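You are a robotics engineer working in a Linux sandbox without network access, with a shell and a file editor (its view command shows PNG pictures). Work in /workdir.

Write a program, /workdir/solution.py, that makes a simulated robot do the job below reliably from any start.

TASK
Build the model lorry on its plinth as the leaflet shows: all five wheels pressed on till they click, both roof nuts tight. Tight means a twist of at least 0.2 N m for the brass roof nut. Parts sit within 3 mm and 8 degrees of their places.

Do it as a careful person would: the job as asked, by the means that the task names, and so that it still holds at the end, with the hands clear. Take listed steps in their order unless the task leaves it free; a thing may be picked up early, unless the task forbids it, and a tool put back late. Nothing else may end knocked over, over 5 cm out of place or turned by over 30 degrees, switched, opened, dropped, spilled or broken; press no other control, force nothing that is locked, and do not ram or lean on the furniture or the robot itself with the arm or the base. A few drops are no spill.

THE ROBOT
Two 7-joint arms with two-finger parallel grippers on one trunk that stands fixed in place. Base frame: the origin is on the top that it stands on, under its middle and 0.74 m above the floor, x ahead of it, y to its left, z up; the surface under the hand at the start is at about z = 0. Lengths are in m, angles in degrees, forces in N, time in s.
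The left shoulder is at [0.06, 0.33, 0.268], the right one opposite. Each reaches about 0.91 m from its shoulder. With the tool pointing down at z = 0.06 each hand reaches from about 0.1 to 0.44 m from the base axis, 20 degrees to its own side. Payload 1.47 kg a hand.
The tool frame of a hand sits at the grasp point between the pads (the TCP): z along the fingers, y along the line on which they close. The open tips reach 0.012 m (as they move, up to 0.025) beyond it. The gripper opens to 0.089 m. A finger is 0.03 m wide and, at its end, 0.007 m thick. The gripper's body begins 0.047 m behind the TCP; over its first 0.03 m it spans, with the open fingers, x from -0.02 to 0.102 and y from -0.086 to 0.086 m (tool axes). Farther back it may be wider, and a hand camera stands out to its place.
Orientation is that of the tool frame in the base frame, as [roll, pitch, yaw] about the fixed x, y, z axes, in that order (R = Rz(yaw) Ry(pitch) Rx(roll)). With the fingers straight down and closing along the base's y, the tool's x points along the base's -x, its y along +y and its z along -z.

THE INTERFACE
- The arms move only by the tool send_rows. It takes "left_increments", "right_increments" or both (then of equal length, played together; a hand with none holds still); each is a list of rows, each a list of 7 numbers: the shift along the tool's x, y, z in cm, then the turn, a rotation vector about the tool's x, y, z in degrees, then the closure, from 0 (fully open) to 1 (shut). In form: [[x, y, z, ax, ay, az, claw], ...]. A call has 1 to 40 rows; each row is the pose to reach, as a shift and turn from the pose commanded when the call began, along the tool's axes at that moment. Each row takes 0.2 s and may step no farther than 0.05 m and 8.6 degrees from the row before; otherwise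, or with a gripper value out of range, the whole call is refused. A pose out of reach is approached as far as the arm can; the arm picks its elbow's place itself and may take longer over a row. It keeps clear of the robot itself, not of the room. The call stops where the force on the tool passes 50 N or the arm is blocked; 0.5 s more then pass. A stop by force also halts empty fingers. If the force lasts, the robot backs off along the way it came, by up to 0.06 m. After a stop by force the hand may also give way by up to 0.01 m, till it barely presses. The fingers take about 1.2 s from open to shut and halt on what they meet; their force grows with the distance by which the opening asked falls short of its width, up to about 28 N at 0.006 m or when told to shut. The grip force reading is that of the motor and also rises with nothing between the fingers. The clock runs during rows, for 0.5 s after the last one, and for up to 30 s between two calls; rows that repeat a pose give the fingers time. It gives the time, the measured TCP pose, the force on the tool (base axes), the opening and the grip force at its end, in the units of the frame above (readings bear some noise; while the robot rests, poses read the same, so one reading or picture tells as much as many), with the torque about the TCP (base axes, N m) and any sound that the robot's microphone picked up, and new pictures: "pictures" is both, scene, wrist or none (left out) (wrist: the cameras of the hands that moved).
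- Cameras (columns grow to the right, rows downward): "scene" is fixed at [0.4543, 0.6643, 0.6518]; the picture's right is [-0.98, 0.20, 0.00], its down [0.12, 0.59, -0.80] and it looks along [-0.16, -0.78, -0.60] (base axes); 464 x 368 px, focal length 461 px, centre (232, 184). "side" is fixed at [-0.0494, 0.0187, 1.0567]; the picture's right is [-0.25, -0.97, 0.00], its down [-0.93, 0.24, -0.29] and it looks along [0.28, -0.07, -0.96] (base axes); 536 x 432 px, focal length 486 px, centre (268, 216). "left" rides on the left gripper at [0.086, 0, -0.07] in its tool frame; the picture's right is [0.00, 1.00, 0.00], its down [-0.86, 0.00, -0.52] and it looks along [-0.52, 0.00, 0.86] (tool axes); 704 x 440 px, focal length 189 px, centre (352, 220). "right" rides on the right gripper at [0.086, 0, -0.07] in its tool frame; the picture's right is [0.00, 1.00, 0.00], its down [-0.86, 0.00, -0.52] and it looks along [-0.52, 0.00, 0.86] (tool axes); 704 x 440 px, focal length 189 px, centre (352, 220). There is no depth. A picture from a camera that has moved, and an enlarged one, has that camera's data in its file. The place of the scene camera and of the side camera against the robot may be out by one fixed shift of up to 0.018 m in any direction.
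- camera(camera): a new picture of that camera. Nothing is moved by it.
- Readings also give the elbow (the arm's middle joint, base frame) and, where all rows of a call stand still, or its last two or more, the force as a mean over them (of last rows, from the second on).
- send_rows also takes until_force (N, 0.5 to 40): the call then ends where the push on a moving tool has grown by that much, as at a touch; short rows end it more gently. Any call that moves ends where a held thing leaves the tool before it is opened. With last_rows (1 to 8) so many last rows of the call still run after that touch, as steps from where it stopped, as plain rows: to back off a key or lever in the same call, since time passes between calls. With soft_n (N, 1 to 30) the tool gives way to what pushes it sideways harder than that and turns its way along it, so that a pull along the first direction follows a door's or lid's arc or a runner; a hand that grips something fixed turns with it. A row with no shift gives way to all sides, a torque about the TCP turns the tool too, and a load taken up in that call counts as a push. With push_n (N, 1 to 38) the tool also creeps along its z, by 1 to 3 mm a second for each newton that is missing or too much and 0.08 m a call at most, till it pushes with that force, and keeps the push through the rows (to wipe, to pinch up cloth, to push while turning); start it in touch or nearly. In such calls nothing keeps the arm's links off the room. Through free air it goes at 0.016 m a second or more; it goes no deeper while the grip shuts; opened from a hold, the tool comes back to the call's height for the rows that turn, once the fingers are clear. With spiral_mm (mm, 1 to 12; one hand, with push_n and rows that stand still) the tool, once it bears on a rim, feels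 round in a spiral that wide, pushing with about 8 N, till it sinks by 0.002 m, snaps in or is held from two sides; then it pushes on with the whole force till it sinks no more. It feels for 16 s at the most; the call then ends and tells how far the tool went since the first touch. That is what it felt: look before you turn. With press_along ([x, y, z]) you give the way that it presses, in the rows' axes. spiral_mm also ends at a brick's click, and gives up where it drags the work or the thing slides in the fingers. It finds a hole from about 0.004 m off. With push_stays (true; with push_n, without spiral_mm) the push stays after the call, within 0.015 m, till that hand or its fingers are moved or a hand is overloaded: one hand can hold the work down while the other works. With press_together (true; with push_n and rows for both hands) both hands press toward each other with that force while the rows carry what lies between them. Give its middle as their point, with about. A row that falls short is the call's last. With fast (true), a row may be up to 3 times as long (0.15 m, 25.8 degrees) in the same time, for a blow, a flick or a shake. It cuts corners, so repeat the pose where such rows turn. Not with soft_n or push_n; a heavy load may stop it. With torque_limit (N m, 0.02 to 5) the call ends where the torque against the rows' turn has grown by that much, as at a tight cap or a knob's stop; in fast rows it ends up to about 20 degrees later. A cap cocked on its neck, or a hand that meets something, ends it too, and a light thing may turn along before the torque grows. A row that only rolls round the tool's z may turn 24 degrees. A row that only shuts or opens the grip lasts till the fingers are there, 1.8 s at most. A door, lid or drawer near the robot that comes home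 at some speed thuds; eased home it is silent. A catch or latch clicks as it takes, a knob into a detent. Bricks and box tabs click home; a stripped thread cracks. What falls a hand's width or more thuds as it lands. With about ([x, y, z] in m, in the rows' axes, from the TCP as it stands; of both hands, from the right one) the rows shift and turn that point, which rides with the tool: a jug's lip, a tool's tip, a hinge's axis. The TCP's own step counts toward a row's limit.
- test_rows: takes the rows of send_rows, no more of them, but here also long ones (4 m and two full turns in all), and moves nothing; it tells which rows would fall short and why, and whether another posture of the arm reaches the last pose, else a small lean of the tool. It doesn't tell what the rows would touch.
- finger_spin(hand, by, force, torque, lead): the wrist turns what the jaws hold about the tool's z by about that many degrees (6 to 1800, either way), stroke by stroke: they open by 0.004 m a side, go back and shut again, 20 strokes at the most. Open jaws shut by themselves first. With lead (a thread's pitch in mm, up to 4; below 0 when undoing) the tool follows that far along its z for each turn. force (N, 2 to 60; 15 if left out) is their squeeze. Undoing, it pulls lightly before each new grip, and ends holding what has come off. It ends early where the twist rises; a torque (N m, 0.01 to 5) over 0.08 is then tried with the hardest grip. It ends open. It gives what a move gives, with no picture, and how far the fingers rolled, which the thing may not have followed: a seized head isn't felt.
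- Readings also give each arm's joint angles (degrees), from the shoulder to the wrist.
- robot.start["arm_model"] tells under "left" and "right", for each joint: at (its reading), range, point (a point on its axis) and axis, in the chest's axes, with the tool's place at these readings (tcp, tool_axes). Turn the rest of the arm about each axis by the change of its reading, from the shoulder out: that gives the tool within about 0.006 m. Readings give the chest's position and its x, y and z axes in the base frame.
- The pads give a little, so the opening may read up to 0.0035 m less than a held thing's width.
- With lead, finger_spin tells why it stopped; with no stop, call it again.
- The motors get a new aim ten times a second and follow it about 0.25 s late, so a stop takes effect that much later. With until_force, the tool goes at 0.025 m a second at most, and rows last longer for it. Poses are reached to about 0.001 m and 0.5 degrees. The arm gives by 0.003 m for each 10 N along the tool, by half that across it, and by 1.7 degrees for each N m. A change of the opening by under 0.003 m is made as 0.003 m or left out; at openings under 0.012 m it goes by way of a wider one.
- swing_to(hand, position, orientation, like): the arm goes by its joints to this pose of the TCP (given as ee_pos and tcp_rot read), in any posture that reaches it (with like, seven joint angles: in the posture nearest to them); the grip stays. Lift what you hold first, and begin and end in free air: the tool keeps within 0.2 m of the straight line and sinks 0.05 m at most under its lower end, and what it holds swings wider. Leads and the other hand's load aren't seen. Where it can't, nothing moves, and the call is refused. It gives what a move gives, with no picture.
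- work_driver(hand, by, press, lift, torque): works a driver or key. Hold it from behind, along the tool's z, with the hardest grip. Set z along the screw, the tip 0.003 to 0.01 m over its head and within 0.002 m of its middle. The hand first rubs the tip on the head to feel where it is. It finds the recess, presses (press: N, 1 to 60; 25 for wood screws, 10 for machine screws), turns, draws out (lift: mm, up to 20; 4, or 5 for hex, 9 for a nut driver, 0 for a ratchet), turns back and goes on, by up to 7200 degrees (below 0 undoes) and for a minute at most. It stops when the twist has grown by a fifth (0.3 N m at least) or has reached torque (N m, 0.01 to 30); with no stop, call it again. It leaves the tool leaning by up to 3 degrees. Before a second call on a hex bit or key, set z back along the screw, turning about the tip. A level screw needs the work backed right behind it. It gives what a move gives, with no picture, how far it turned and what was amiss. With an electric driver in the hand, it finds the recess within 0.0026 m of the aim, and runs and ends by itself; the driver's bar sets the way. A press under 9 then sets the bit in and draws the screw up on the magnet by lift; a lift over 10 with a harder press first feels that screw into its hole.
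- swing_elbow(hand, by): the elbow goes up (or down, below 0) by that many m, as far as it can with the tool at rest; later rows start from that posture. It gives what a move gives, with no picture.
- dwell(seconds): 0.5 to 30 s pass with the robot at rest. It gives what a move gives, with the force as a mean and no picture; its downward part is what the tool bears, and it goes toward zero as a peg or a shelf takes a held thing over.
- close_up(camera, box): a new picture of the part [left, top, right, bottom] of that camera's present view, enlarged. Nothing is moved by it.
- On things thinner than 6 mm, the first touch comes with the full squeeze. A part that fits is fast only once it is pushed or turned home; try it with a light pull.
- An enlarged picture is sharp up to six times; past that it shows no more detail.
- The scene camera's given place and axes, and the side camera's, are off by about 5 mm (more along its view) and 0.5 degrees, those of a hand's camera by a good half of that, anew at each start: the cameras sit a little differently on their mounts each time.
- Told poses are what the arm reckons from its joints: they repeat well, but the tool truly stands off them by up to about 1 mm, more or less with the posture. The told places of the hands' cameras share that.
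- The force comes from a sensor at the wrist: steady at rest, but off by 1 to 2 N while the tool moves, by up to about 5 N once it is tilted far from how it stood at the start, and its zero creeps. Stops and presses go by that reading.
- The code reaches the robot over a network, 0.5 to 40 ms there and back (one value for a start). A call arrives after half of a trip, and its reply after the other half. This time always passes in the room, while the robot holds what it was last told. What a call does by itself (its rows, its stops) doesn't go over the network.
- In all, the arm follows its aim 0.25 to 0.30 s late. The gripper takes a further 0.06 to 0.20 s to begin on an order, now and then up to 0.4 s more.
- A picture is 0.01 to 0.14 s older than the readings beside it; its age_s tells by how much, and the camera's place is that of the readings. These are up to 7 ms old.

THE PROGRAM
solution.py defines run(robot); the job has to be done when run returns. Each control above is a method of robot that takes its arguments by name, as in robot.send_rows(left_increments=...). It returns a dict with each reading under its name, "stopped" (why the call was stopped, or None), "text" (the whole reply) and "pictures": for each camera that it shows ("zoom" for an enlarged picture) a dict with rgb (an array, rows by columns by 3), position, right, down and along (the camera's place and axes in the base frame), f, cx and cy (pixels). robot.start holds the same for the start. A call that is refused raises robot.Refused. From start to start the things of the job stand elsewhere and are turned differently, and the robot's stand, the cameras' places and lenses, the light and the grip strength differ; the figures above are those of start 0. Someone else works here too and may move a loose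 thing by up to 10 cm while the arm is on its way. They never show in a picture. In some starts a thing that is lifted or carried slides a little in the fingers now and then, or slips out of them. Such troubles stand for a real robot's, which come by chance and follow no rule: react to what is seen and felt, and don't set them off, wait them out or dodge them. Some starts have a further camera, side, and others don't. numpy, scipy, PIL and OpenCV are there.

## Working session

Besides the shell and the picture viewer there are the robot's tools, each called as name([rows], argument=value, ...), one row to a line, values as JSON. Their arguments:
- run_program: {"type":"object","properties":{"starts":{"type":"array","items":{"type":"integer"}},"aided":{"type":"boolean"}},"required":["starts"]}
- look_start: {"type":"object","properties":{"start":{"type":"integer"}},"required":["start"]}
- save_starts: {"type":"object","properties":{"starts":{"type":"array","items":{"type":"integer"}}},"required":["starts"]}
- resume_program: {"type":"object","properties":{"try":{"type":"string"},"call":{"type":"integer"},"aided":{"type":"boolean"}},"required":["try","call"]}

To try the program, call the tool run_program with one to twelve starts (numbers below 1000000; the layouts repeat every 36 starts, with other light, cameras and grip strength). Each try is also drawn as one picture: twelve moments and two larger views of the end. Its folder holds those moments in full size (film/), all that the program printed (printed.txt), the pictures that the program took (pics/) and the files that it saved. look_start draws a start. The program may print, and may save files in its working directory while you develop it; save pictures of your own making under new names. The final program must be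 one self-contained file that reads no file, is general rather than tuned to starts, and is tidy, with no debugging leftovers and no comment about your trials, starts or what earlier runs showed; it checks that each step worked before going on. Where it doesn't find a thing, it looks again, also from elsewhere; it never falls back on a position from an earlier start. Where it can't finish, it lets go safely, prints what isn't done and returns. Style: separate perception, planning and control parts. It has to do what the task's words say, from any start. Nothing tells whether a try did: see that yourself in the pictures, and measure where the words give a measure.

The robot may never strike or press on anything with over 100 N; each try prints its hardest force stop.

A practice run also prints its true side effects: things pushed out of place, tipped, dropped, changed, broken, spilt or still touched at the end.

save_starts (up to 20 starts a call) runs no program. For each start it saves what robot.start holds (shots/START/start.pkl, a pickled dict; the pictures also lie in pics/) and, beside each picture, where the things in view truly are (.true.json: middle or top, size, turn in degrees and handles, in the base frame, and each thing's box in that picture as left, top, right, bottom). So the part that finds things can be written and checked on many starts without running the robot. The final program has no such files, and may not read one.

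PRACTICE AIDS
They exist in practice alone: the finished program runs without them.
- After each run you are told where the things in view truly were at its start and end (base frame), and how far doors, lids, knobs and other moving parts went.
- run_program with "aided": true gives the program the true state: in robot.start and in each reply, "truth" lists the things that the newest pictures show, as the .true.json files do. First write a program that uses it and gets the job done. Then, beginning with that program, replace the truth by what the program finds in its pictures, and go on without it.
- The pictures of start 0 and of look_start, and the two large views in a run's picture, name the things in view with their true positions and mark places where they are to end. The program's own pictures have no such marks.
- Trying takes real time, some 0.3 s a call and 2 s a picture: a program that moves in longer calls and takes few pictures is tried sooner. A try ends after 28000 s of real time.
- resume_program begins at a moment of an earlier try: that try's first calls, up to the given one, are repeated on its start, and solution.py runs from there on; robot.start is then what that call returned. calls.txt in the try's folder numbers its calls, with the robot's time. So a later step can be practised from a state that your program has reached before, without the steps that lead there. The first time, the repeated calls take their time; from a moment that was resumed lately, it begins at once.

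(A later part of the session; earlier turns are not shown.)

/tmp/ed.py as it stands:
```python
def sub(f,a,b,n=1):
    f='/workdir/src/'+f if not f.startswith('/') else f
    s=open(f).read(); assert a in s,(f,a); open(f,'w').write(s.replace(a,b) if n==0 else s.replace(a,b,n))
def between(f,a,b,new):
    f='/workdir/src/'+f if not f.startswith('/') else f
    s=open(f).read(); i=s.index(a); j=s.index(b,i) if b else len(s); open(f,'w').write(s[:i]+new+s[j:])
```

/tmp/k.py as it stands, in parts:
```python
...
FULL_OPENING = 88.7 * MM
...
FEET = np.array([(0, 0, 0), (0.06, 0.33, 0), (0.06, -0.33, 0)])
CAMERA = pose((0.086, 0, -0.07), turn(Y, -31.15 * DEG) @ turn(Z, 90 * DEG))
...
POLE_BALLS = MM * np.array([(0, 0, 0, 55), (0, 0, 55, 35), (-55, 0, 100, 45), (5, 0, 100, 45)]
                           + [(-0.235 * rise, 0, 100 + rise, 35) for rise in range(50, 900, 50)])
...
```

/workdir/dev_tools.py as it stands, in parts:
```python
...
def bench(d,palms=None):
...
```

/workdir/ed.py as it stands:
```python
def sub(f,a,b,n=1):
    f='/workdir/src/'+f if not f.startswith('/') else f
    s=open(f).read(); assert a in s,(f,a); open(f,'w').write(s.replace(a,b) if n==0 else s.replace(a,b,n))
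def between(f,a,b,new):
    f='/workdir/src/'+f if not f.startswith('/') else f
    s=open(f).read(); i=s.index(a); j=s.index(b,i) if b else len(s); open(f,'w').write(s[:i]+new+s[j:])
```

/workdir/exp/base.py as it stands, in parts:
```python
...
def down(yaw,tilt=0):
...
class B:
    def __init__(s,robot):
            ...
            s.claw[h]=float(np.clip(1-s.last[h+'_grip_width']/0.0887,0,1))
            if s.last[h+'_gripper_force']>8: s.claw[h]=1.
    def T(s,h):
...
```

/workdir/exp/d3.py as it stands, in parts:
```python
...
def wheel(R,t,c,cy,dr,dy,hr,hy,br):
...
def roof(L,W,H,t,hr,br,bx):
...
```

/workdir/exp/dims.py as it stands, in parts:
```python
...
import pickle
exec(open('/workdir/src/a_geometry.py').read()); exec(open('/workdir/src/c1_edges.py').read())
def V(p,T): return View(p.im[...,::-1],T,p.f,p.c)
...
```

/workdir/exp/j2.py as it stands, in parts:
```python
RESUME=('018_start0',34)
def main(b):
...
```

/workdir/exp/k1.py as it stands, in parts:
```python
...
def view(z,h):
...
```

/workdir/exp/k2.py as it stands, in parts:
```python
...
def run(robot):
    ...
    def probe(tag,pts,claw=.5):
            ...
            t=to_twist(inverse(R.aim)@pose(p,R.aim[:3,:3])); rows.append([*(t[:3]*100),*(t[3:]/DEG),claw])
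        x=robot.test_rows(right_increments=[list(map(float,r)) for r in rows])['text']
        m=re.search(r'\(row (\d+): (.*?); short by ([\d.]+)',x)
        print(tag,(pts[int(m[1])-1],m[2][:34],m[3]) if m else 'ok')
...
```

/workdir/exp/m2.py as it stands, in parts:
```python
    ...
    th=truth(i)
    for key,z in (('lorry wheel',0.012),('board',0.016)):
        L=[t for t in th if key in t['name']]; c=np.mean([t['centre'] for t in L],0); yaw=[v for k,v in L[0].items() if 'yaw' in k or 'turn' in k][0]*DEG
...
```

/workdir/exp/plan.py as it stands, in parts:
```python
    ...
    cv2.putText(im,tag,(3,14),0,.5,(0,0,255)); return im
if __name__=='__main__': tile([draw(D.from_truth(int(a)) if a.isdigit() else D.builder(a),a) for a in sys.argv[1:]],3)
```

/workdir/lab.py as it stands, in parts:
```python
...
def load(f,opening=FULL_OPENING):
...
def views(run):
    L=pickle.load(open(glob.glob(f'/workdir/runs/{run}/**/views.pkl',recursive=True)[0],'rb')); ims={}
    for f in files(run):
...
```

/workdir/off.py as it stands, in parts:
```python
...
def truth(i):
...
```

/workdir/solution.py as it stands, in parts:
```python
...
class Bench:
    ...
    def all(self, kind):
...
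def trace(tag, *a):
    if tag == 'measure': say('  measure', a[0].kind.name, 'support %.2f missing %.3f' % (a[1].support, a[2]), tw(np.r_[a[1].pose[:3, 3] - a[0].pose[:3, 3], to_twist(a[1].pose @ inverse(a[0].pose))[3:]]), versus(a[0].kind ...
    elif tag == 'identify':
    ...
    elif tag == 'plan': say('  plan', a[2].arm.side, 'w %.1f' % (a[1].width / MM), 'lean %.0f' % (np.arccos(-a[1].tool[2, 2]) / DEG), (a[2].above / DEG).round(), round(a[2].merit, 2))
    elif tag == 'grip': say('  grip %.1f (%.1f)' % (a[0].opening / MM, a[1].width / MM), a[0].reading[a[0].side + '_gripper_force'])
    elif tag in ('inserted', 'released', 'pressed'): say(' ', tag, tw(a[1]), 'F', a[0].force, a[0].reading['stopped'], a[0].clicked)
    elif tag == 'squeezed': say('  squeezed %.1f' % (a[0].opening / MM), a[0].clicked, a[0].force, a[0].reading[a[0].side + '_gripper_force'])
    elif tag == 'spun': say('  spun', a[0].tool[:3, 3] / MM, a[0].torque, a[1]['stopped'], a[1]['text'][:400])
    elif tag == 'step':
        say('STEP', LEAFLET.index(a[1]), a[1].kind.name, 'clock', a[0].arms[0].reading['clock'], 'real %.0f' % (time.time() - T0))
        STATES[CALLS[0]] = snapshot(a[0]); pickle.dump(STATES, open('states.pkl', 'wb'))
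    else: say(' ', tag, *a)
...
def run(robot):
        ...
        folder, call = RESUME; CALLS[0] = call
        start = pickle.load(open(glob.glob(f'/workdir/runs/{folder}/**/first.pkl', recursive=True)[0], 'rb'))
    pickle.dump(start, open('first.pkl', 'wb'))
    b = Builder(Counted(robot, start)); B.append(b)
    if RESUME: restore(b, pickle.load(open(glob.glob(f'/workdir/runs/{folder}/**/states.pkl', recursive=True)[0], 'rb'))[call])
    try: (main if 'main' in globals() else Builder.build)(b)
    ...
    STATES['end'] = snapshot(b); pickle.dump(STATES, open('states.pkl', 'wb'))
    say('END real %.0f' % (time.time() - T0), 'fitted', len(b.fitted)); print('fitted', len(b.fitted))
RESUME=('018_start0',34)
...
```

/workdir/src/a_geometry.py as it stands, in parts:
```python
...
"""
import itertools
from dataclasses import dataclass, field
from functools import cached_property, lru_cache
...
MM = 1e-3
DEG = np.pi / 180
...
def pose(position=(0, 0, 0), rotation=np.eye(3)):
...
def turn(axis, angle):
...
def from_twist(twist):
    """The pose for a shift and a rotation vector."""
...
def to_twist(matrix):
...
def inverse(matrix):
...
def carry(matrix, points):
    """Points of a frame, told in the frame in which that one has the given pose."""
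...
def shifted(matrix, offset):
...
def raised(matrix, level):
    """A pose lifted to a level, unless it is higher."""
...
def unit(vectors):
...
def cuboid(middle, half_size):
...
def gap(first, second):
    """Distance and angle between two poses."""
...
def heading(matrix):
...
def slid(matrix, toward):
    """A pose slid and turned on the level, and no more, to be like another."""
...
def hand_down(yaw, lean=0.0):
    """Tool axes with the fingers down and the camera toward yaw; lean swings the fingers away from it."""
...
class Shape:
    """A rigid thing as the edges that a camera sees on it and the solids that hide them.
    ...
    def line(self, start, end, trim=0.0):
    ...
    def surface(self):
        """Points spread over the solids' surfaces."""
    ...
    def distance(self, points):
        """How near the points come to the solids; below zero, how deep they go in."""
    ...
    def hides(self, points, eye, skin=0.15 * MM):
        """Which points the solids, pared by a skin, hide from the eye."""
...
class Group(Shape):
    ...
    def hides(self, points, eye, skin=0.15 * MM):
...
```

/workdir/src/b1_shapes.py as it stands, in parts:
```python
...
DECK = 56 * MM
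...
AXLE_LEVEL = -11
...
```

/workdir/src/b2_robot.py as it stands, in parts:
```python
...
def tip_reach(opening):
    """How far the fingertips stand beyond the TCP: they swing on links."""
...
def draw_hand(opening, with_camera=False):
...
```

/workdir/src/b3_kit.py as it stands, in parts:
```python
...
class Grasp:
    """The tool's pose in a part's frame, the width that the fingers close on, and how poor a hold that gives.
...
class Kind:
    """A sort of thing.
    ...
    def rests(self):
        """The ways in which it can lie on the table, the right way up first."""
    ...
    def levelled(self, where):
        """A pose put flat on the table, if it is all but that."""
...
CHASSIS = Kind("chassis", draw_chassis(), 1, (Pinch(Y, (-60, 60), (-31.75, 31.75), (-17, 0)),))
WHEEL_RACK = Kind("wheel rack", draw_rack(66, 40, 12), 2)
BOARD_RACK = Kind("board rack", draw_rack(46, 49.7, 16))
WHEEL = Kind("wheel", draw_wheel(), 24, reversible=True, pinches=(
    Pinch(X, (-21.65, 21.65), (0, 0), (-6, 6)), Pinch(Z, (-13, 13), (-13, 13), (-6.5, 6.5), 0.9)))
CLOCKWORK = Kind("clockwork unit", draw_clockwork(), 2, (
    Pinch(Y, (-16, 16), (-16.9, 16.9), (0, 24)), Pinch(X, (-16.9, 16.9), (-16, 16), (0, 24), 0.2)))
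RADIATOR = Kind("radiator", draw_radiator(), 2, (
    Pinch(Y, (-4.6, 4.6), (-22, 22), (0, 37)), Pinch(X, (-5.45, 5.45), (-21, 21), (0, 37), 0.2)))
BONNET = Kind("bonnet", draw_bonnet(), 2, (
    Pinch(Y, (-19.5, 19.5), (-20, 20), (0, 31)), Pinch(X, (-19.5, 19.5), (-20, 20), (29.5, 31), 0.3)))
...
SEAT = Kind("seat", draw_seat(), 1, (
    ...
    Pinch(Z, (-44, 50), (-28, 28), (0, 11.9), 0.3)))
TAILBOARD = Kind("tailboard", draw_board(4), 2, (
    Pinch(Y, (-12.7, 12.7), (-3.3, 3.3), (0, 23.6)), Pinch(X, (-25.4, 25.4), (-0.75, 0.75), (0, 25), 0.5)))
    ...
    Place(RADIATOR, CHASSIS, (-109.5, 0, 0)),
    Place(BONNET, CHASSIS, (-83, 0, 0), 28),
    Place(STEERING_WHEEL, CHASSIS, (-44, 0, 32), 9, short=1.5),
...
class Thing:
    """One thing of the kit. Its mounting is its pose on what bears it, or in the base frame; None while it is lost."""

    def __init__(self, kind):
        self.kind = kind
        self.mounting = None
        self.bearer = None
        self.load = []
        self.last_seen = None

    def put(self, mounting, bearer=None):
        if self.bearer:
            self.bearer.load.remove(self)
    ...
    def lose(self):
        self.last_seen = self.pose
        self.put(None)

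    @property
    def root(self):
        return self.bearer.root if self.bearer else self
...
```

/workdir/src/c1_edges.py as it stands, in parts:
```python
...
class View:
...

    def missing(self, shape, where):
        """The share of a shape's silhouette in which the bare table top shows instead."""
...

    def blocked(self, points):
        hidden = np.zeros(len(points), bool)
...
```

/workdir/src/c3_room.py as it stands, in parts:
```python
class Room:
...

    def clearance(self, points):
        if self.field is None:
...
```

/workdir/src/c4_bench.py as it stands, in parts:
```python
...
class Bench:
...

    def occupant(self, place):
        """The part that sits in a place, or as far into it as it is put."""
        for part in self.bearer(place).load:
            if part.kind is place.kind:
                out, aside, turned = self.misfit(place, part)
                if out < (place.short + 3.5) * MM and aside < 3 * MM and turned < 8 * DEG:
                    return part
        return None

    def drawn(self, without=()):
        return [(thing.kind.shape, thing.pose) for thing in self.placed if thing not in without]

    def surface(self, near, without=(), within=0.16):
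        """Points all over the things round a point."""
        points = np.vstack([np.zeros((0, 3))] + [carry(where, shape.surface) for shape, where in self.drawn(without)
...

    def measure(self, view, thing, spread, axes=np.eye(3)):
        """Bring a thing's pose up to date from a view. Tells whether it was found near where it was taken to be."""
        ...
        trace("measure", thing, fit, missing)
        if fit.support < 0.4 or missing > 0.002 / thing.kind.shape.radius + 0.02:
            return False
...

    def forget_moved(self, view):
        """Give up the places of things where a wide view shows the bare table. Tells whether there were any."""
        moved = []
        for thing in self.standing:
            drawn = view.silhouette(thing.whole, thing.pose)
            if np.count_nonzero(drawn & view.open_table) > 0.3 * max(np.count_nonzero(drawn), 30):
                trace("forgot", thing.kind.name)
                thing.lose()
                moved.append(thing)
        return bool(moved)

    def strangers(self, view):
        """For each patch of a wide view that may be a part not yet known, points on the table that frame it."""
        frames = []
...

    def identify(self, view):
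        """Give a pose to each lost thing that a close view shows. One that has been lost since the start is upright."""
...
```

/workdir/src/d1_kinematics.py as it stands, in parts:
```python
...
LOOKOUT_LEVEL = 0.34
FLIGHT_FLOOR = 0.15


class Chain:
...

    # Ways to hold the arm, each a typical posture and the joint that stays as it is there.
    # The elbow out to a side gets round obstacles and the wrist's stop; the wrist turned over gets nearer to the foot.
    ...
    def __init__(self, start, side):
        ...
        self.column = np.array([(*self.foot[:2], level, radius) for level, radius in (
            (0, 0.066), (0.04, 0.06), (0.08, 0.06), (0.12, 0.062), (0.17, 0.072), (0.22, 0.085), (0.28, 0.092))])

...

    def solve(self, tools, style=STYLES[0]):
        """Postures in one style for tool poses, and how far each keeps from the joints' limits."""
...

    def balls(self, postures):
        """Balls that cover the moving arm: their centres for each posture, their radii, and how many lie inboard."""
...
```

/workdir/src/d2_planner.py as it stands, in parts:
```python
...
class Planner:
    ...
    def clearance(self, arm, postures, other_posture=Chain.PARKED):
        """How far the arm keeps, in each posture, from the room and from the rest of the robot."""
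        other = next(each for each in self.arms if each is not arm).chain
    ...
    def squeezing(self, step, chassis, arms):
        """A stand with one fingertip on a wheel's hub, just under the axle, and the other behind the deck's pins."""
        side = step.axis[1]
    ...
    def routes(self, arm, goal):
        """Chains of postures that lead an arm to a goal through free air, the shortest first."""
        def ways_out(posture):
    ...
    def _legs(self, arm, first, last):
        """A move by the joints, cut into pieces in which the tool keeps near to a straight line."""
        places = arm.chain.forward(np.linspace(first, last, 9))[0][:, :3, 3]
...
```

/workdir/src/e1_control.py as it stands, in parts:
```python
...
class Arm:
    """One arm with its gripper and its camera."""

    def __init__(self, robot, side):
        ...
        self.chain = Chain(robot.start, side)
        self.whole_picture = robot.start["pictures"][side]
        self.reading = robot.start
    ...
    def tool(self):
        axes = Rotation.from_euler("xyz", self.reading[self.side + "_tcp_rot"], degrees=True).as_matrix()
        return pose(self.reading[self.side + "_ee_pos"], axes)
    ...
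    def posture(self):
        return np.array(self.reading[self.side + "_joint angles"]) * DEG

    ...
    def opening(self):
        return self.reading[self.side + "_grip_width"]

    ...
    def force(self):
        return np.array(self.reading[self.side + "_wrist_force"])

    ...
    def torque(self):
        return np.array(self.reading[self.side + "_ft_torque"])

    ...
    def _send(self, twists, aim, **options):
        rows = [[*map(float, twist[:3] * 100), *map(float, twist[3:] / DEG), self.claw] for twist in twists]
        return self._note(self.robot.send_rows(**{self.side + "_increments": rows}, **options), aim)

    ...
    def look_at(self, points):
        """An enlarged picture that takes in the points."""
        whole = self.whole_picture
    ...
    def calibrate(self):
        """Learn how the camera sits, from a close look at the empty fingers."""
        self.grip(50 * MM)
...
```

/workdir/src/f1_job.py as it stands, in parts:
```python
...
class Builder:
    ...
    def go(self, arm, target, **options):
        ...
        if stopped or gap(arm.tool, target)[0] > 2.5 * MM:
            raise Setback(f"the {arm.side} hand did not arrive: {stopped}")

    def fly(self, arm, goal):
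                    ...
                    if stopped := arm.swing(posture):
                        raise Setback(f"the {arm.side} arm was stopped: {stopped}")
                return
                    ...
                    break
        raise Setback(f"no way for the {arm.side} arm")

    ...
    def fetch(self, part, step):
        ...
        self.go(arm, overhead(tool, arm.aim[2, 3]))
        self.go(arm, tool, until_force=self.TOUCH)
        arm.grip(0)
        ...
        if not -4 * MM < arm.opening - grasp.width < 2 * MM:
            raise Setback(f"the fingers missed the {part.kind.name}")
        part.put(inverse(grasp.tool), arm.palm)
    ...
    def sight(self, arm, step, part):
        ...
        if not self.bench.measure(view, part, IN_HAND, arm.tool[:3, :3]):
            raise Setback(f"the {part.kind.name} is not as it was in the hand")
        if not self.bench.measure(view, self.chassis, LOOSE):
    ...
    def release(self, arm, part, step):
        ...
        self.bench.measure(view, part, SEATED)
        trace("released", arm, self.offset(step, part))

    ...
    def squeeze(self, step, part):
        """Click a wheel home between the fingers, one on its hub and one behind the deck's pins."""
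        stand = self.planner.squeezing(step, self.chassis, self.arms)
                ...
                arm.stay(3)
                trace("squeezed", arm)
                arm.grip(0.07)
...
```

```bash
cd /workdir && python - <<'E'
from ed import *
sub('b3_kit.py','Place(BONNET, CHASSIS, (-83, 0, 0), 28)','Place(BONNET, CHASSIS, (-83, 0, 0), 40)')
sub('a_geometry.py','import itertools\n','import heapq\nimport itertools\nfrom collections import Counter\n')
between('d1_kinematics.py','    # Ways to hold the arm','    TUCKED','''    # Ways to hold the arm, by how the wrist is turned: each a typical posture and the joint that stays as it is there.
    # The elbow out to a side gets round obstacles and the wrist's stop; the wrist turned over gets nearer to the foot.
    STYLES = {0: tuple(((0, -10 - abs(swing) / 4, swing, 115, 0, 75, 0), 2) for swing in (0, 40, -40)),
              1: (((0, -10, 0, 135, 163, -50, 0), 4),), -1: (((0, -10, 0, 135, -163, -50, 0), 4),)}
''')
sub('d1_kinematics.py','(0.17, 0.072), (0.22, 0.085), (0.28, 0.092))','(0.17, 0.085), (0.22, 0.103), (0.28, 0.11))')
sub('d1_kinematics.py','def solve(self, tools, style=STYLES[0]):','def solve(self, tools, style):')
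sub('d1_kinematics.py','FLIGHT_FLOOR = 0.15\n','FLIGHT_FLOOR = 0.17\nHOVER = 0.055\n')
sub('c3_room.py','''    def clearance(self, points):''','''    def open_spots(self, radius):
        """Spots before the robot with the table top seen for so far round them, and room for a hand above."""
        inside = ndimage.distance_transform_edt((self.heights == 0) & self.top()) * self.CELL
        roomy = (inside > radius) & (self.clearance(self.spots + 0.1 * Z) > 0.11) & (self.spots[..., 0] > 0.1 + radius)
        return self.spots[roomy]

    def clearance(self, points):''')
E
rm src/d2_planner.py
cat > src/d2_reach.py <<'E'


def hovering(tool):
    return raised(tool, min(tool[2, 3] + HOVER, TRAVEL_LEVEL))


def crowding(tool, opening, points):
    """The cost of bringing the hand straight down among some points: none with room to spare, infinite with none."""
    hand, back = draw_hand(round(opening, 4), with_camera=True), inverse(tool)
    lowest = carry(tool, hand.corners)[:, 2].min()
    if lowest > 1.3 * MM:
        local = carry(back, points[points[:, 2] > lowest - 3 * MM])
        below = carry(back, tool[:3, 3] - 100 * Z)
        near = local[hand.hides(local, below, -3 * MM)]
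        if not hand.hides(near, below, -1.3 * MM).any():
            return 0.25 * (len(near) > 0) + 0.1 * (lowest < 2.4 * MM)
    return np.inf


@dataclass(eq=False)
class Stand:
    """An arm's way to a tool pose: from a gate at travel level to a hover, and straight down from there.

    above is the posture at the gate; sweep is how far the hand can roll on, once it is there.
    """
    arm: "Arm"
    tool: np.ndarray
    gate: np.ndarray
    above: np.ndarray
    cost: float
    sweep: float = 0.0


def cheapest(options):
    return min(filter(None, options), key=lambda option: option.cost, default=None)


def with_sweeps(stands):
    """Of one arm's stands all round an upright axis, those from which the hand can roll on for long."""
    kept = []
    for stand in stands:
        alike = [other.above[6] for other in stands if np.abs(other.above - stand.above)[:6].max() < 3 * DEG]
        for ahead in sorted(np.subtract(alike, stand.above[6])):
            if 0 < ahead - stand.sweep < 20 * DEG:
                stand.sweep = ahead
        if stand.sweep > 130 * DEG:
            stand.cost += 0.5 * max(290 * DEG - stand.sweep, 0)
            kept.append(stand)
    return kept


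class Reach:
    """Finds postures and routes that keep an arm clear of the room and of the rest of the robot."""

    JOINT_ROOM = 4 * DEG
    CLEARANCE = 4 * MM
    RETREATS = (0.0, 0.06, 0.12)

    def __init__(self, bench, arms):
        self.bench = bench
        self.arms = arms
        self.shunned = []

    def other(self, arm):
        return next(each for each in self.arms if each is not arm)

    def modes(self):
        """Each arm with each way of turning its wrist, and what it costs to take to that."""
        return sorted(((0.15 * rank + 0.6 * abs(wrist), arm, wrist) for rank, arm in enumerate(self.arms)
                       for wrist in Chain.STYLES), key=lambda mode: mode[0])

    def clearance(self, arm, postures, other_posture=Chain.PARKED):
        """How far the arm keeps, in each posture, from the room and from the rest of the robot."""
        other = self.other(arm).chain
        centres, radii, inboard = arm.chain.balls(postures)
        other_centres, other_radii, _ = other.balls(other_posture[None])
        body = np.vstack([POLE_BALLS, other.column, np.c_[other_centres[0], other_radii]])
        gaps = self.bench.room.clearance(centres) - radii
        for balls, first in ((body, 0), (arm.chain.column, inboard)):
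            apart = np.linalg.norm(centres[:, first:, None] - balls[:, :3], axis=-1) - balls[:, 3]
            gaps[:, first:] = np.minimum(gaps[:, first:], apart.min(-1) - radii[first:])
        return gaps.min(1)

    def _strain(self, arm, paths, style):
        """For each path of tool poses, the posture at its end and how near to its limits the arm comes on it."""
        postures, room = arm.chain.solve(np.reshape(paths, (-1, 4, 4)), style)
        clearance = self.clearance(arm, postures).reshape(len(paths), -1).min(1)
        postures, room = postures.reshape(len(paths), -1, 7), room.reshape(len(paths), -1).min(1)
        sound = (room > self.JOINT_ROOM) & (clearance > self.CLEARANCE) & (np.ptp(postures[..., 6], axis=1) < 2)
        strain = 0.7 * (1 - np.clip(room / (20 * DEG), 0, 1)) + 1 - np.minimum(clearance / 0.04, 1)
        return postures[:, -1], np.where(sound, strain, np.inf)

    def _approach(self, tool, retreat):
        """The poses from a hover up to a gate that lies so far back from the nearest of the robot's feet."""
        away = min(((tool[:3, 3] - foot) * [1, 1, 0] for foot in FEET), key=np.linalg.norm)
        hover, gate = hovering(tool), shifted(raised(tool, TRAVEL_LEVEL), retreat * unit(away))
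        return hover, (hover + gate) / 2, gate

    def _passes(self, midway):
        return crowding(shifted(midway, -0.04 * Z), 0.06, self.bench.surface(midway[:3, 3])) < np.inf

    def stands(self, arm, wrist, tools):
        """For each of some tool poses the arm's best stand, or None."""
        found = [None] * len(tools)
        in_range = [index for index, tool in enumerate(tools) if np.linalg.norm(tool[:3, 3] - arm.chain.foot) < 0.92]
        for rank, style in enumerate(Chain.STYLES[wrist]):
            wanted = [index for index in in_range if not found[index] or found[index].cost > 0.7]
            low = dict(zip(wanted, self._strain(arm, [tools[index] for index in wanted], style)[1])) if wanted else {}
            for retreat in self.RETREATS:
                paths = {index: self._approach(tools[index], retreat) for index in low if low[index] < np.inf}
                if not paths:
                    break
                for index, above, strain in zip(paths, *self._strain(arm, list(paths.values()), style)):
                    if strain < np.inf and (not retreat or self._passes(paths[index][1])):
                        cost = max(strain, low.pop(index)) + 0.2 * bool(rank) + 2 * retreat
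                        stand = Stand(arm, tools[index], paths[index][-1], above, cost)
                        found[index] = cheapest([found[index], stand])
        for stand in filter(None, found):
            stand.cost += self._misgiving(stand) + 0.02 * abs(stand.above[6] - arm.posture[6])
        return found

    def _misgiving(self, stand):
        """What speaks against a stand because others like it have led nowhere."""
        return sum(0.8 for bad in self.shunned if bad.arm is stand.arm and np.abs(bad.above - stand.above).max() < 25 * DEG)

    def best_stand(self, tools, opening, points, turning=False, modes=None):
        """The best stand of either arm at any of some tool poses, with the hand coming down among some points."""
        fitting = [(tool, cost) for tool in tools if (cost := crowding(tool, opening, points)) < np.inf]
        best = None
        for surcharge, arm, wrist in modes or self.modes():
            if not best or surcharge < best.cost:
                stands = self.stands(arm, wrist, [tool for tool, _ in fitting])
                for stand, (_, cost) in zip(stands, fitting):
                    if stand:
                        stand.cost += cost + surcharge
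                stands = list(filter(None, stands))
                best = cheapest([best, *(with_sweeps(stands) if turning else stands)])
        return best

    def lookouts(self, spot):
        """Stands from which a hand's camera has a spot of the table and its surroundings in view."""
        for arm in sorted(self.arms, key=lambda arm: bool(arm.held) + abs(np.linalg.norm(spot - arm.chain.foot) - 0.35)):
            x, y, _ = spot - arm.chain.foot
            bearing = np.arctan2(y, x)
            position = arm.chain.foot + np.clip(np.hypot(x, y), 0.24, 0.55) * turn(Z, bearing) @ X + LOOKOUT_LEVEL * Z
            yaws = bearing + (-1 if arm.posture[6] > 0 else 1) * np.array([90, 0, -90]) * DEG
            wrist = Chain.wrist(arm.posture) if arm.held else 0
            yield from filter(None, self.stands(arm, wrist, [pose(position, hand_down(yaw)) for yaw in yaws]))

    def routes(self, arm, goal):
        """Chains of postures that lead an arm to a goal through free air, the shortest first."""
        def ways_out(posture):
            tool, tucked = arm.chain.forward(posture[None])[0][0], arm.chain.tucked(posture)
            lifted, room = arm.chain.solve([raised(tool, LOOKOUT_LEVEL)], Chain.STYLES[Chain.wrist(posture)][0])
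            ways = [[], [tucked], [np.r_[tucked[:6], 0]]]
            return ways + ([[lifted[0]], [lifted[0], tucked]] if room[0] > 0 else [])

        chains = [np.array([arm.posture, *out, *back[::-1], goal])
                  for out, back in itertools.product(ways_out(arm.posture), ways_out(goal))]
        for chain in sorted(chains, key=lambda chain: (np.abs(np.diff(chain, axis=0)).max(1) + 0.3).sum()):
            path = np.vstack([np.linspace(first, last, 4 + int(np.abs(last - first).max() / (4 * DEG)))
                              for first, last in zip(chain, chain[1:])])
            centres, radii, _ = arm.chain.balls(path)
            lowest = (centres[..., 2] - radii).min(1)
            clearance = self.clearance(arm, path, self.other(arm).posture)
            if (clearance.min() > min(0.02, clearance[0] - 2 * MM, clearance[-1] - 2 * MM)
                    and lowest.min() > min(FLIGHT_FLOOR, lowest[0] - 5 * MM, lowest[-1] - 5 * MM)):
                yield [leg for first, last in zip(chain, chain[1:]) for leg in self._legs(arm, first, last)]

    def _legs(self, arm, first, last):
        """A move by the joints, cut into pieces in which the tool keeps near to a straight line."""
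        places = arm.chain.forward(np.linspace(first, last, 9))[0][:, :3, 3]
        if np.linalg.norm(places - np.linspace(places[0], places[-1], 9), axis=1).max() < 0.12:
            return [last]
        return self._legs(arm, first, (first + last) / 2) + self._legs(arm, (first + last) / 2, last)
E
cat > src/d3_planner.py <<'E'


TAKING_PLAY = 5 * MM
LEAVING_PLAY = 3.5 * MM
SQUEEZE_OPENING = 76 * MM


def opened(width, play):
    """The opening that leaves so much play on each side of a width; the gripper has no small ones."""
    return min(max(width + 2 * play, 13 * MM), FULL_OPENING)


@lru_cache(maxsize=None)
def holds_cleanly(kind, grasp):
    """Whether nothing but the pads touches the part."""
    return draw_hand(grasp.width + MM).distance(carry(inverse(grasp.tool), kind.shape.surface)) > -0.1 * MM


class Berth:
    """A part as it lies, or as it is to be set down in a place, and the ways in which a hand can attend to it there."""

    def __init__(self, reach, part, place=None):
        self.reach, self.part, self.place = reach, part, place
        self.threaded = bool(place and place.threaded)
        where = reach.bench.where(place, 0 if self.threaded else place.short * MM) if place else part.pose
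        where = where if part.bearer or place else part.kind.levelled(where)
        self.poses = where @ part.kind.twins
        self.others = reach.bench.surface(carry(where, part.kind.shape.middle), part.family)
        if place and not place.way[2]:
            outside = reach.bench.where(place, (place.entry + 7) * MM)
            self.others = np.vstack([self.others, self.others + where[:3, 3] - outside[:3, 3]])
        moved = inverse(part.pose) if part.load else None
        self.all = np.vstack([self.others, carry(where, part.kind.shape.surface)] + [
            carry(where @ moved @ thing.pose, thing.kind.shape.surface) for thing in part.family[1:]])
        self._tools, self._stands = {}, {}

    def awkwardness(self, grasps):
        """For each grasp and each twin, the cost of how far the hand leans and of how low its camera looks from."""
        tools = np.array([grasp.tool for grasp in grasps])
        rising = np.einsum("tj,njk->ntk", self.poses[:, 2, :3], tools[:, :3, :3])
        lean, camera = np.arccos(np.clip(-rising[..., 2], -1, 1)), rising @ CAMERA[:3, 3]
        allowed = (lean < 62 * DEG) & (camera > 0.03)
        if self.threaded:
            allowed &= (lean < 2 * DEG) & (np.abs(tools[:, :2, 3]).max(1, keepdims=True) < 0.1 * MM)
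        return np.where(allowed, 0.15 * (lean / (15 * DEG)) ** 1.3 + 15 * np.maximum(0.066 - camera, 0), np.inf)

    def tools(self, grasp):
        """The tool poses at which the hand has room for a grasp, each with its cost."""
        if grasp not in self._tools:
            self._tools[grasp] = []
            costs = self.awkwardness([grasp])[0]
            wide = opened(grasp.width, LEAVING_PLAY if self.place else TAKING_PLAY)
            for tool, cost in zip(self.poses @ grasp.tool, costs):
                if cost < costs.min() + 0.7 and (cost := cost + crowding(tool, wide, self.all)) < np.inf:
                    if (cost := cost + crowding(tool, grasp.width, self.others) / 2) < np.inf:
                        self._tools[grasp].append((tool, cost))
        return self._tools[grasp]

    def stands(self, arm, wrist, grasps):
        """The best stand for each of those grasps that have one."""
        known = self._stands.setdefault((arm, wrist), {})
        asked = [(grasp, tool, cost) for grasp in grasps if grasp not in known for tool, cost in self.tools(grasp)]
        found = {grasp: [] for grasp in grasps if grasp not in known}
        for (grasp, _, cost), stand in zip(asked, self.reach.stands(arm, wrist, [tool for _, tool, _ in asked])):
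            if stand:
                stand.cost += cost
                found[grasp].append(stand)
        known.update({grasp: cheapest(with_sweeps(all_round) if self.threaded else all_round)
                      for grasp, all_round in found.items()})
        return {grasp: known[grasp] for grasp in grasps if known[grasp]}


def shortlist(*berths):
    """The grasps for which the hand has room at all of some berths, with their costs: the best first, a few of a family."""
    kind, listed = berths[0].part.kind, Counter()
    bounds = [grasp.flaw for grasp in kind.grasps] + sum(berth.awkwardness(kind.grasps).min(1) for berth in berths)
    queue = sorted((bounds[index], index, False) for index in np.flatnonzero(bounds < np.inf))
    while queue:
        cost, index, checked = heapq.heappop(queue)
        grasp = kind.grasps[index]
        if listed[grasp.family] == 2:
            continue
        if checked:
            listed[grasp.family] += 1
            yield cost, grasp
        elif all(berth.tools(grasp) for berth in berths) and holds_cleanly(kind, grasp):
            cost = grasp.flaw + sum(min(cost for _, cost in berth.tools(grasp)) for berth in berths)
            heapq.heappush(queue, (cost, index, True))


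@dataclass(eq=False)
class Move:
    """One hand takes a part with a grasp, at a stand, and sets it down in a place."""
    part: Thing
    grasp: Grasp
    stand: Stand
    place: Place
    cost: float


class Planner:
    """Chooses which part is brought how, and where a hand has to stand to make it fast."""

    def __init__(self, bench, reach):
        self.bench = bench
        self.reach = reach

    def transfer(self, first, second, limit=np.inf):
        """The best way for one hand from one berth to another. The first berth is the one asked first."""
        best, ranked = None, shortlist(first, second)
        while (chunk := list(itertools.islice(ranked, 8))) and chunk[0][0] < limit:
            for surcharge, arm, wrist in self.reach.modes():
                here = first.stands(arm, wrist, [grasp for cost, grasp in chunk if cost + surcharge < limit])
                for grasp, stand in second.stands(arm, wrist, list(here)).items():
                    cost = surcharge + grasp.flaw + here[grasp].cost + stand.cost
                    if cost < limit:
                        best, limit = Move(first.part, grasp, here[grasp], second.place, cost), cost - 0.05
        return best

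    def next_move(self, parts, place):
        """The move that brings one of some parts to a place, or else to where it can be taken up better."""
        goals = {part: Berth(self.reach, part, place) for part in parts}
        starts = {part: Berth(self.reach, part) for part in parts}
        best = None
        for part in parts:
            if not best or best.cost > 0.9:
                best = self.transfer(starts[part], goals[part], best.cost if best else np.inf) or best
        for part in parts:
            if not best or best.cost > 3:
                best = cheapest([best, self.relay(starts[part], goals[part])])
        return best

    def relay(self, start, goal):
        """A move to a stop from which the goal can be gained; failing that, one that brings the part nearer to upright."""
        moves, turns = [], []
        for stop in self.stops(start.part):
            between = Berth(self.reach, start.part, stop)
            if move := self.transfer(start, between):
                onward = self.transfer(goal, between)
                move.cost += 1 + (onward.cost if onward else 20 - 5 * stop.axes[2, 2])
                if onward:
                    moves.append(move)
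                elif stop.axes[2, 2] > start.poses[:, 2, 2].max() + 0.3:
                    turns.append(move)
            if len(moves) == 3:
                break
        return cheapest(moves + turns)

    def stops(self, part):
        """Places where a part can be put down for a while: its kind's empty slots, and open spots on the table."""
        kind = part.kind
        yield from (slot for slot in SLOTS if slot.kind is kind and self.bench.bearer(slot) in self.bench.placed
                    and not self.bench.occupant(slot))
        tumbled = not part.bearer and part.pose[2, 2] < 0.9
        spots = self.open_spots(part)
        for rest in kind.rests if tumbled else kind.rests[:1]:
            round_ = kind.turns > 2 and abs(rest[2, 2]) > 0.9
            for spot, yaw in itertools.product(spots, [0] if round_ else np.arange(0, 360, 45) * DEG):
                if kind.turns == 1 or rest[2, 2] < 0.9 or yaw < np.pi:
                    where = pose(spot, turn(Z, yaw)) @ shifted(rest, -carry(rest, kind.shape.middle) * [1, 1, 0])
                    yield Place(kind, None, where[:3, 3] / MM, 3, where[:3, :3])

    def open_spots(self, part, count=4):
        """A few spots, well apart, with room for a part and within easy reach of both arms if that can be."""
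        radius = part.kind.shape.radius
        spots = self.bench.room.open_spots(radius + 0.02)
        room = self.footprint_gaps(spots, part) - radius
        from_feet = np.linalg.norm(spots[:, None] - FEET, axis=-1)
        costs = (from_feet[:, 1:].max(1) - 6 * np.minimum(room, 0.07) - 3 * np.minimum(from_feet.min(1), 0.26))
        chosen = []
        for index in np.argsort(costs):
            if room[index] > 0.025 and all(np.linalg.norm(spots[index] - spot) > 0.09 for spot in chosen):
                chosen.append(spots[index])
        return chosen[:count]

    def footprint_gaps(self, spots, without):
        """How far each of some spots lies from the ground that the things, all but one, stand on."""
        gaps = np.full(len(spots), 1.0)
        for thing in self.bench.standing:
            if thing is not without:
                outline = cv2.convexHull(carry(thing.pose, thing.whole.corners)[:, :2].astype(np.float32))
                gaps = np.minimum(gaps, [-cv2.pointPolygonTest(outline, spot[:2], True) for spot in spots])
        return gaps

    def putting(self, arm, place):
        """The stand at which an arm can set down in a place what it holds."""
        return Berth(self.reach, arm.held, place).stands(arm, Chain.wrist(arm.posture), [arm.grasp]).get(arm.grasp)

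    def squeezing(self, step):
        """A stand with one fingertip on a wheel's hub, just under the axle, and the other behind the deck's pins."""
        side, chassis = step.way[1], self.bench.chassis
        tilt = turn(X, -side * 21 * DEG)
        hub = np.array([step.spot[0], side * 49, AXLE_LEVEL - 5.5]) * MM
        middle = hub + tilt @ [0, -side * 0.0285, tip_reach(0.056)]
        tools = [chassis.pose @ pose(middle, tilt @ hand_down(yaw)) for yaw in (0, np.pi)]
        return self.reach.best_stand(tools, SQUEEZE_OPENING, self.bench.surface(tools[0][:3, 3], chassis.family))

    def _all_round(self, step, height):
        spot = self.bench.where(step, height)[:3, 3]
        return [pose(spot, hand_down(yaw)) for yaw in np.arange(0, 360, 15) * DEG]

    def pressing(self, step):
        """A stand with the shut fingertips a little above the steering wheel."""
        tools = self._all_round(step, 17 * MM + tip_reach(0))
        return self.reach.best_stand(tools, 0, self.bench.surface(tools[0][:3, 3]))

    def screwing(self, step):
        """A stand with the fingers round a nut, well off the roof."""
        tools = self._all_round(step, 6 * MM + tip_reach(24.2 * MM))
        return self.reach.best_stand(tools, 0.035, np.zeros((0, 3)), turning=True)

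    def _in_easy_reach(self, step):
        """Whether an arm can see to a step with an ordinary grasp."""
        on_bed = next(each for each in LEAFLET if each.kind is BED).pose() if step.bearer is BED else np.eye(4)
        where = on_bed @ step.pose()
        direct = Place(step.kind, CHASSIS, where[:3, 3] / MM, step.entry, where[:3, :3], step.way, step.short)
        berth = Berth(self.reach, self.bench.all(step.kind)[0], direct)
        ranked = list(itertools.islice(shortlist(berth), 6))
        grasps = [grasp for cost, grasp in ranked if cost < min(ranked[0][0] + 0.12, 1.0)]
        stands = (stand for _, arm, wrist in self.reach.modes() if not wrist
                  for stand in berth.stands(arm, wrist, grasps).values())
        if not any(stand.cost < 1.5 for stand in stands):
            return False
        return step.kind is not WHEEL or bool((stand := self.squeezing(step)) and stand.cost < 1.6)

    def better_site(self, steps):
        """A move that shifts the chassis, by as little as will do, to where the arms can see to some steps.

        None if it stands well as it is, or if no such site is near.
        """
        chassis, steps = self.bench.chassis, list(steps)
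        home, start = chassis.kind.levelled(chassis.pose), None
        span = np.arange(-6, 7) * 0.0175
        for x, y, yaw in sorted(itertools.product(span, span, np.arange(-6, 7) * 12 * DEG),
                                key=lambda shift: np.hypot(np.hypot(*shift[:2]), 0.1 * shift[2])):
            site = pose(home[:3, 3] + [x, y, 0], turn(Z, yaw) @ home[:3, :3])
            if start and not self._can_slide(home, site):
                continue
            chassis.pose = site
            hard = next((step for step in steps if not self._in_easy_reach(step)), None)
            chassis.pose = home
            if hard:
                steps.sort(key=lambda step: step is not hard)
                start = start or Berth(self.reach, chassis)
            elif not start:
                break
            elif move := self._sliding(start, Place(CHASSIS, None, site[:3, 3] / MM, 0, site[:3, :3])):
                return move
        return None

    def _can_slide(self, home, site):
        """Whether the plinth passes everything on its way from one site to another."""
        rim = np.array([(x, y, -DECK) for x in np.linspace(-0.128, 0.128, 14) for y in np.linspace(-0.055, 0.055, 6)
                        if abs(x) > 0.127 or abs(y) > 0.054])
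        shift, yaw = site[:3, 3] - home[:3, 3], heading(site @ inverse(home))
        for share, margin in ((1, 0.012), (0.75, 0.006), (0.5, 0.006), (0.25, 0.004)):
            spots = carry(pose(home[:3, 3] + share * shift, turn(Z, share * yaw) @ home[:3, :3]), rim)
            if (np.linalg.norm(spots[:, None] - FEET, axis=-1).min() < 0.075 or spots[:, 0].min() < 0.06
                    or self.bench.room.clearance(spots + 0.01 * Z).min() < margin
                    or self.footprint_gaps(spots, self.bench.chassis).min() < margin):
                return False
        return True

    def _sliding(self, start, site):
        """A move of the chassis that the hand can make without leaving the table."""
        for _, grasp in itertools.islice(shortlist(start, goal := Berth(self.reach, start.part, site)), 12):
            for _, arm, wrist in self.reach.modes():
                here, there = (berth.stands(arm, wrist, [grasp]).get(grasp) for berth in (start, goal))
                if here and there and grasp.flaw < 0.5 and np.abs(here.above - there.above).max() < 100 * DEG:
                    return Move(start.part, grasp, here, site, here.cost + there.cost)
        return None
E
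```

```text
(no output)
```

```bash
cd /workdir && python - <<'E'
from ed import *
sub('d3_planner.py','''        where = where if part.bearer or place else part.kind.levelled(where)
''','')
sub('d3_planner.py','home, start = chassis.kind.levelled(chassis.pose), None','home, start = chassis.pose, None')
sub('b3_kit.py','''    """One thing of the kit. Its mounting is its pose on what bears it, or in the base frame; None while it is lost."""
''','''    """One thing of the kit.

    Its mounting is its pose on what bears it, or in the base frame; None while it is lost.
    Its haunts are mountings and bearers at which it is worth looking for it then.
    """
''')
sub('b3_kit.py','''        self.last_seen = None

''','''        self.last_seen = None
        self.haunts = []

''')
sub('b3_kit.py','''        self.last_seen = self.pose
        self.put(None)''','''        self.last_seen = self.pose
        self.put(None)

    def mark(self):
        self.haunts = [(self.mounting, self.bearer)]''')
between('c4_bench.py','    def occupant','    def drawn','''    def occupant(self, place):
        """The part that sits in a place, or that waits there to be made fast."""
        for part in self.bearer(place).load:
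            if part.kind is place.kind:
                out, aside, turned = self.misfit(place, part)
                if out < (2.8 + 2 * place.short) * MM and aside < 2.8 * MM and turned < (7 + 1.5 * place.short) * DEG:
                    return part
        return None

    def level(self):
        for thing in self.standing:
            thing.pose = thing.kind.levelled(thing.pose)

''')
sub('c4_bench.py','def measure(self, view, thing, spread, axes=np.eye(3)):','def measure(self, view, thing, spread, axes=np.eye(3), needed=0.4):')
sub('c4_bench.py','fit.support < 0.4 or','fit.support < needed or')
between('c4_bench.py','    def forget_moved','    def strangers','''    def forget_moved(self, view):
        """Give up the poses of things where a wide view shows the bare table instead. Tells which."""
        moved = []
        for thing in self.standing:
            core = view.core(thing.whole, thing.pose, 5 * MM)
            if np.count_nonzero(core & view.open_table) > max(0.015 * np.count_nonzero(core), 12):
                trace("forgot", thing.kind.name)
                thing.mark()
                thing.lose()
                moved.append(thing)
        return moved

''')
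between('c1_edges.py','    def missing','    def blocked','''    def core(self, shape, where, margin):
        """The pixels well within a shape's silhouette."""
        width = 1 + 2 * int(np.ceil(margin / max(self.pixel_size(where[:3, 3]), 0.15 * MM)))
        return cv2.erode(self.silhouette(shape, where).astype(np.uint8), np.ones((width, width), np.uint8)) > 0

    def missing(self, shape, where):
        """The share of a shape's silhouette in which the bare table top shows instead."""
        core = self.core(shape, where, 1.5 * MM)
        return np.count_nonzero(core & ~self.filled & ~self.fingers) / max(np.count_nonzero(core), 1)

''')
E
cat > src/e1_arm.py <<'E'


# ======================================================================================
# Control
# ======================================================================================

TOUCH = 4.0


class Setback(Exception):
    """Something went wrong that another approach may mend."""


class Upset(Setback):
    """A thing is not where it was, through no fault of the approach."""


class Arm:
    """One arm with its gripper and its camera."""

    def __init__(self, robot, side):
        self.robot = robot
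        self.side = side
        self.chain = Chain(robot.start, side)
        self.whole_picture = robot.start["pictures"][side]
        self.reading = robot.start
        self.aim = self.tool
        self.claw = 0.0
        self.mount = CAMERA
        self.calibrated = False
        self.clicks = 0
        self.stand = None
        self.grasp = None
        self.palm = Thing(Kind("hand", Shape()))
        self.palm.put(self.tool)

    @property
    def tool(self):
        axes = Rotation.from_euler("xyz", self.reading[self.side + "_tcp_rot"], degrees=True).as_matrix()
        return pose(self.reading[self.side + "_ee_pos"], axes)

    @property
    def posture(self):
        return np.array(self.reading[self.side + "_joint angles"]) * DEG

    @property
    def opening(self):
        return self.reading[self.side + "_grip_width"]

    @property
    def force(self):
        return np.array(self.reading[self.side + "_wrist_force"])

    @property
    def held(self):
        return self.palm.load[0] if self.palm.load else None

    def _note(self, reply, aim):
        """Keep a reply, and the pose from which the robot will count the next rows. Tells why it stopped, if it did."""
        self.reading = reply
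        self.palm.put(self.tool)
        self.clicks += "snap" in str(reply.get("heard"))
        self.aim = self.tool if aim is None or reply["stopped"] or gap(aim, self.tool)[0] > 12 * MM else aim
        part = self.held
        if part and ("left the tool" in str(reply["stopped"]) or self.opening < self.grasp.width - 6 * MM):
            part.lose()
            raise Upset(f"the {part.kind.name} slipped from the {self.side} hand")
        return reply["stopped"]

    def _rows(self, twists):
        rows = [[*map(float, twist[:3] * 100), *map(float, twist[3:] / DEG), self.claw] for twist in twists]
        return {self.side + "_increments": rows}

    def _send(self, twists, aim, **options):
        return self._note(self.robot.send_rows(**self._rows(twists), **options), aim)

    def _twists(self, targets, stride):
        twists = [np.zeros(6)]
        for target in targets:
            leg = to_twist(inverse(self.aim) @ target) - twists[-1]
            count = np.ceil(max(np.linalg.norm(leg[:3]) / stride, np.linalg.norm(leg[3:]) / (8 * DEG), 1))
            twists += list(twists[-1] + np.linspace(0, 1, min(int(count), 40 // len(targets)) + 1)[1:, None] * leg)
        return twists[1:]

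    def reaches(self, *targets):
        return "short by" not in self.robot.test_rows(**self._rows(self._twists(targets, 30 * MM)))["text"]

    def move(self, *targets, stride=30 * MM, **options):
        """Go in straight lines through some poses."""
        return self._send(self._twists(targets, stride), targets[-1], **options)

    def roll(self, angle, stride=23 * DEG, **options):
        """Turn about the fingers' axis."""
        twists = np.linspace(0, angle, int(abs(angle) / stride) + 2)[1:, None] * np.eye(6)[5]
        return self._send(twists, None if options else self.aim @ from_twist(twists[-1]), **options)

    def stay(self, rows):
        return self._send(np.zeros((rows, 6)), self.aim)

    def swing(self, posture):
        target = self.chain.forward(posture[None])[0][0]
        angles = Rotation.from_matrix(target[:3, :3]).as_euler("xyz", degrees=True)
        reply = self.robot.swing_to(hand=self.side, position=target[:3, 3].tolist(), orientation=angles.tolist(),
                                    like=(posture / DEG).tolist())
        return self._note(reply, target)

    def grip(self, opening):
        self.claw = float(np.clip(1 - opening / FULL_OPENING, 0, 1))
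        self.stay(2)

    def closes_on(self, width):
        """Shut the fingers. Tells whether they met something that wide."""
        self.grip(0)
        trace("grip", self, width)
        return max(width - 4 * MM, 0.2 * MM) < self.opening < width + 2 * MM

    def _view(self, picture):
        return View(picture["rgb"], self.tool @ self.mount, picture["f"], (picture["cx"] - 0.5, picture["cy"] - 0.5),
                    (draw_hand(round(self.opening, 4)), self.tool))

    def look(self):
        return self._view(self.robot.camera(camera=self.side)["pictures"][self.side])

    def look_at(self, points):
        """An enlarged picture that takes in the points."""
        whole = self.whole_picture
        size = np.array(whole["rgb"].shape[1::-1])
        local = carry(inverse(self.tool @ self.mount), points)
        pixels = (whole["cx"], whole["cy"]) + whole["f"] * local[:, :2] / np.maximum(local[:, 2:], 0.01)
        low, high = np.clip([pixels.min(0), pixels.max(0)], 0, size)
        half = size / 2 * np.clip(((high - low) / size).max(), 1 / 6, 1)
        middle = np.clip((low + high) / 2, half, size - half)
        box = np.rint(np.r_[middle - half, middle + half]).astype(int).tolist()
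        return self._view(self.robot.close_up(camera=self.side, box=box)["pictures"]["zoom"])

    def calibrate(self):
        """Learn how the camera sits, from a close look at the empty fingers."""
        self.grip(50 * MM)
        tip = tip_reach(self.opening)
        view = self.look_at(carry(self.tool, cuboid((0, 0, tip - 0.018), (0.02, 0.039, 0.022))))
        fit = find_mount(view, self.tool, self.opening)
        trace("mount", fit)
        if fit.support > 0.7:
            self.mount, self.calibrated = fit.pose, True


class Pilot:
    """Gets the arms about, one at a time; the one at work is first in the list."""

    def __init__(self, arms, reach):
        self.arms = arms
        self.reach = reach

    @staticmethod
    def go(arm, *targets, **options):
        """A move in straight lines that has to arrive."""
        stopped = arm.move(*targets, **options)
        if gap(arm.tool, targets[-1])[0] > 3 * MM:
            raise Setback(f"the {arm.side} hand did not arrive: {stopped}")

    @staticmethod
    def rise(arm):
        """Leave the work straight upward, then by the way that the hand came."""
        if arm.tool[2, 3] < TRAVEL_LEVEL - 0.01:
            level, retreat = TRAVEL_LEVEL, np.zeros(3)
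            if arm.stand:
                level, retreat = hovering(arm.stand.tool)[2, 3], (arm.stand.gate - arm.stand.tool)[:3, 3] * [1, 1, 0]
            arm.move(raised(arm.aim, level), raised(shifted(arm.aim, retreat), TRAVEL_LEVEL))

    def fly(self, arm, goal):
        for _ in range(2):
            for route in itertools.islice(self.reach.routes(arm, goal), 4):
                try:
                    for posture in route:
                        if stopped := arm.swing(posture):
                            raise Setback(f"the {arm.side} arm was stopped: {stopped}")
                    return
                except arm.robot.Refused:
                    trace("refused")
                    if posture is not route[0]:
                        break
            else:
                break
        raise Setback(f"no way for the {arm.side} arm")

    def park(self, arm):
        self.rise(arm)
        if np.abs(arm.posture - Chain.PARKED)[:6].max() > 15 * DEG:
            self.fly(arm, arm.chain.parked(arm.posture, bool(arm.held)))

    def travel(self, stand):
        """Bring an arm to the gate of a stand, with the other one out of the way."""
        arm = stand.arm
        self.arms.sort(key=lambda each: each is not arm)
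        self.park(self.arms[1])
        self.rise(arm)
        arm.stand = stand
        if np.abs(arm.posture - stand.above).max() > 2 * DEG:
            self.fly(arm, stand.above)
        if stand.tool[2, 3] < TRAVEL_LEVEL and not arm.reaches(hovering(stand.tool), stand.tool):
            raise Setback(f"the {arm.side} hand cannot get down there")
E
rm src/e1_control.py
python - <<'E'
from ed import *
sub('d1_kinematics.py','''    def balls(''','''    def parked(self, posture, loaded):
        """Up and out of the way; with a load the hand stays the way up that it is."""
        return np.r_[self.tucked(posture)[:6] if loaded else self.PARKED[:6], np.clip(posture[6], -2.5, 2.5)]

    def balls(''')
E
cat > src/f1_scout.py <<'E'


# ======================================================================================
# The job
# ======================================================================================

def frame(thing, margin=8 * MM):
    """Points that a picture has to take in to show a thing."""
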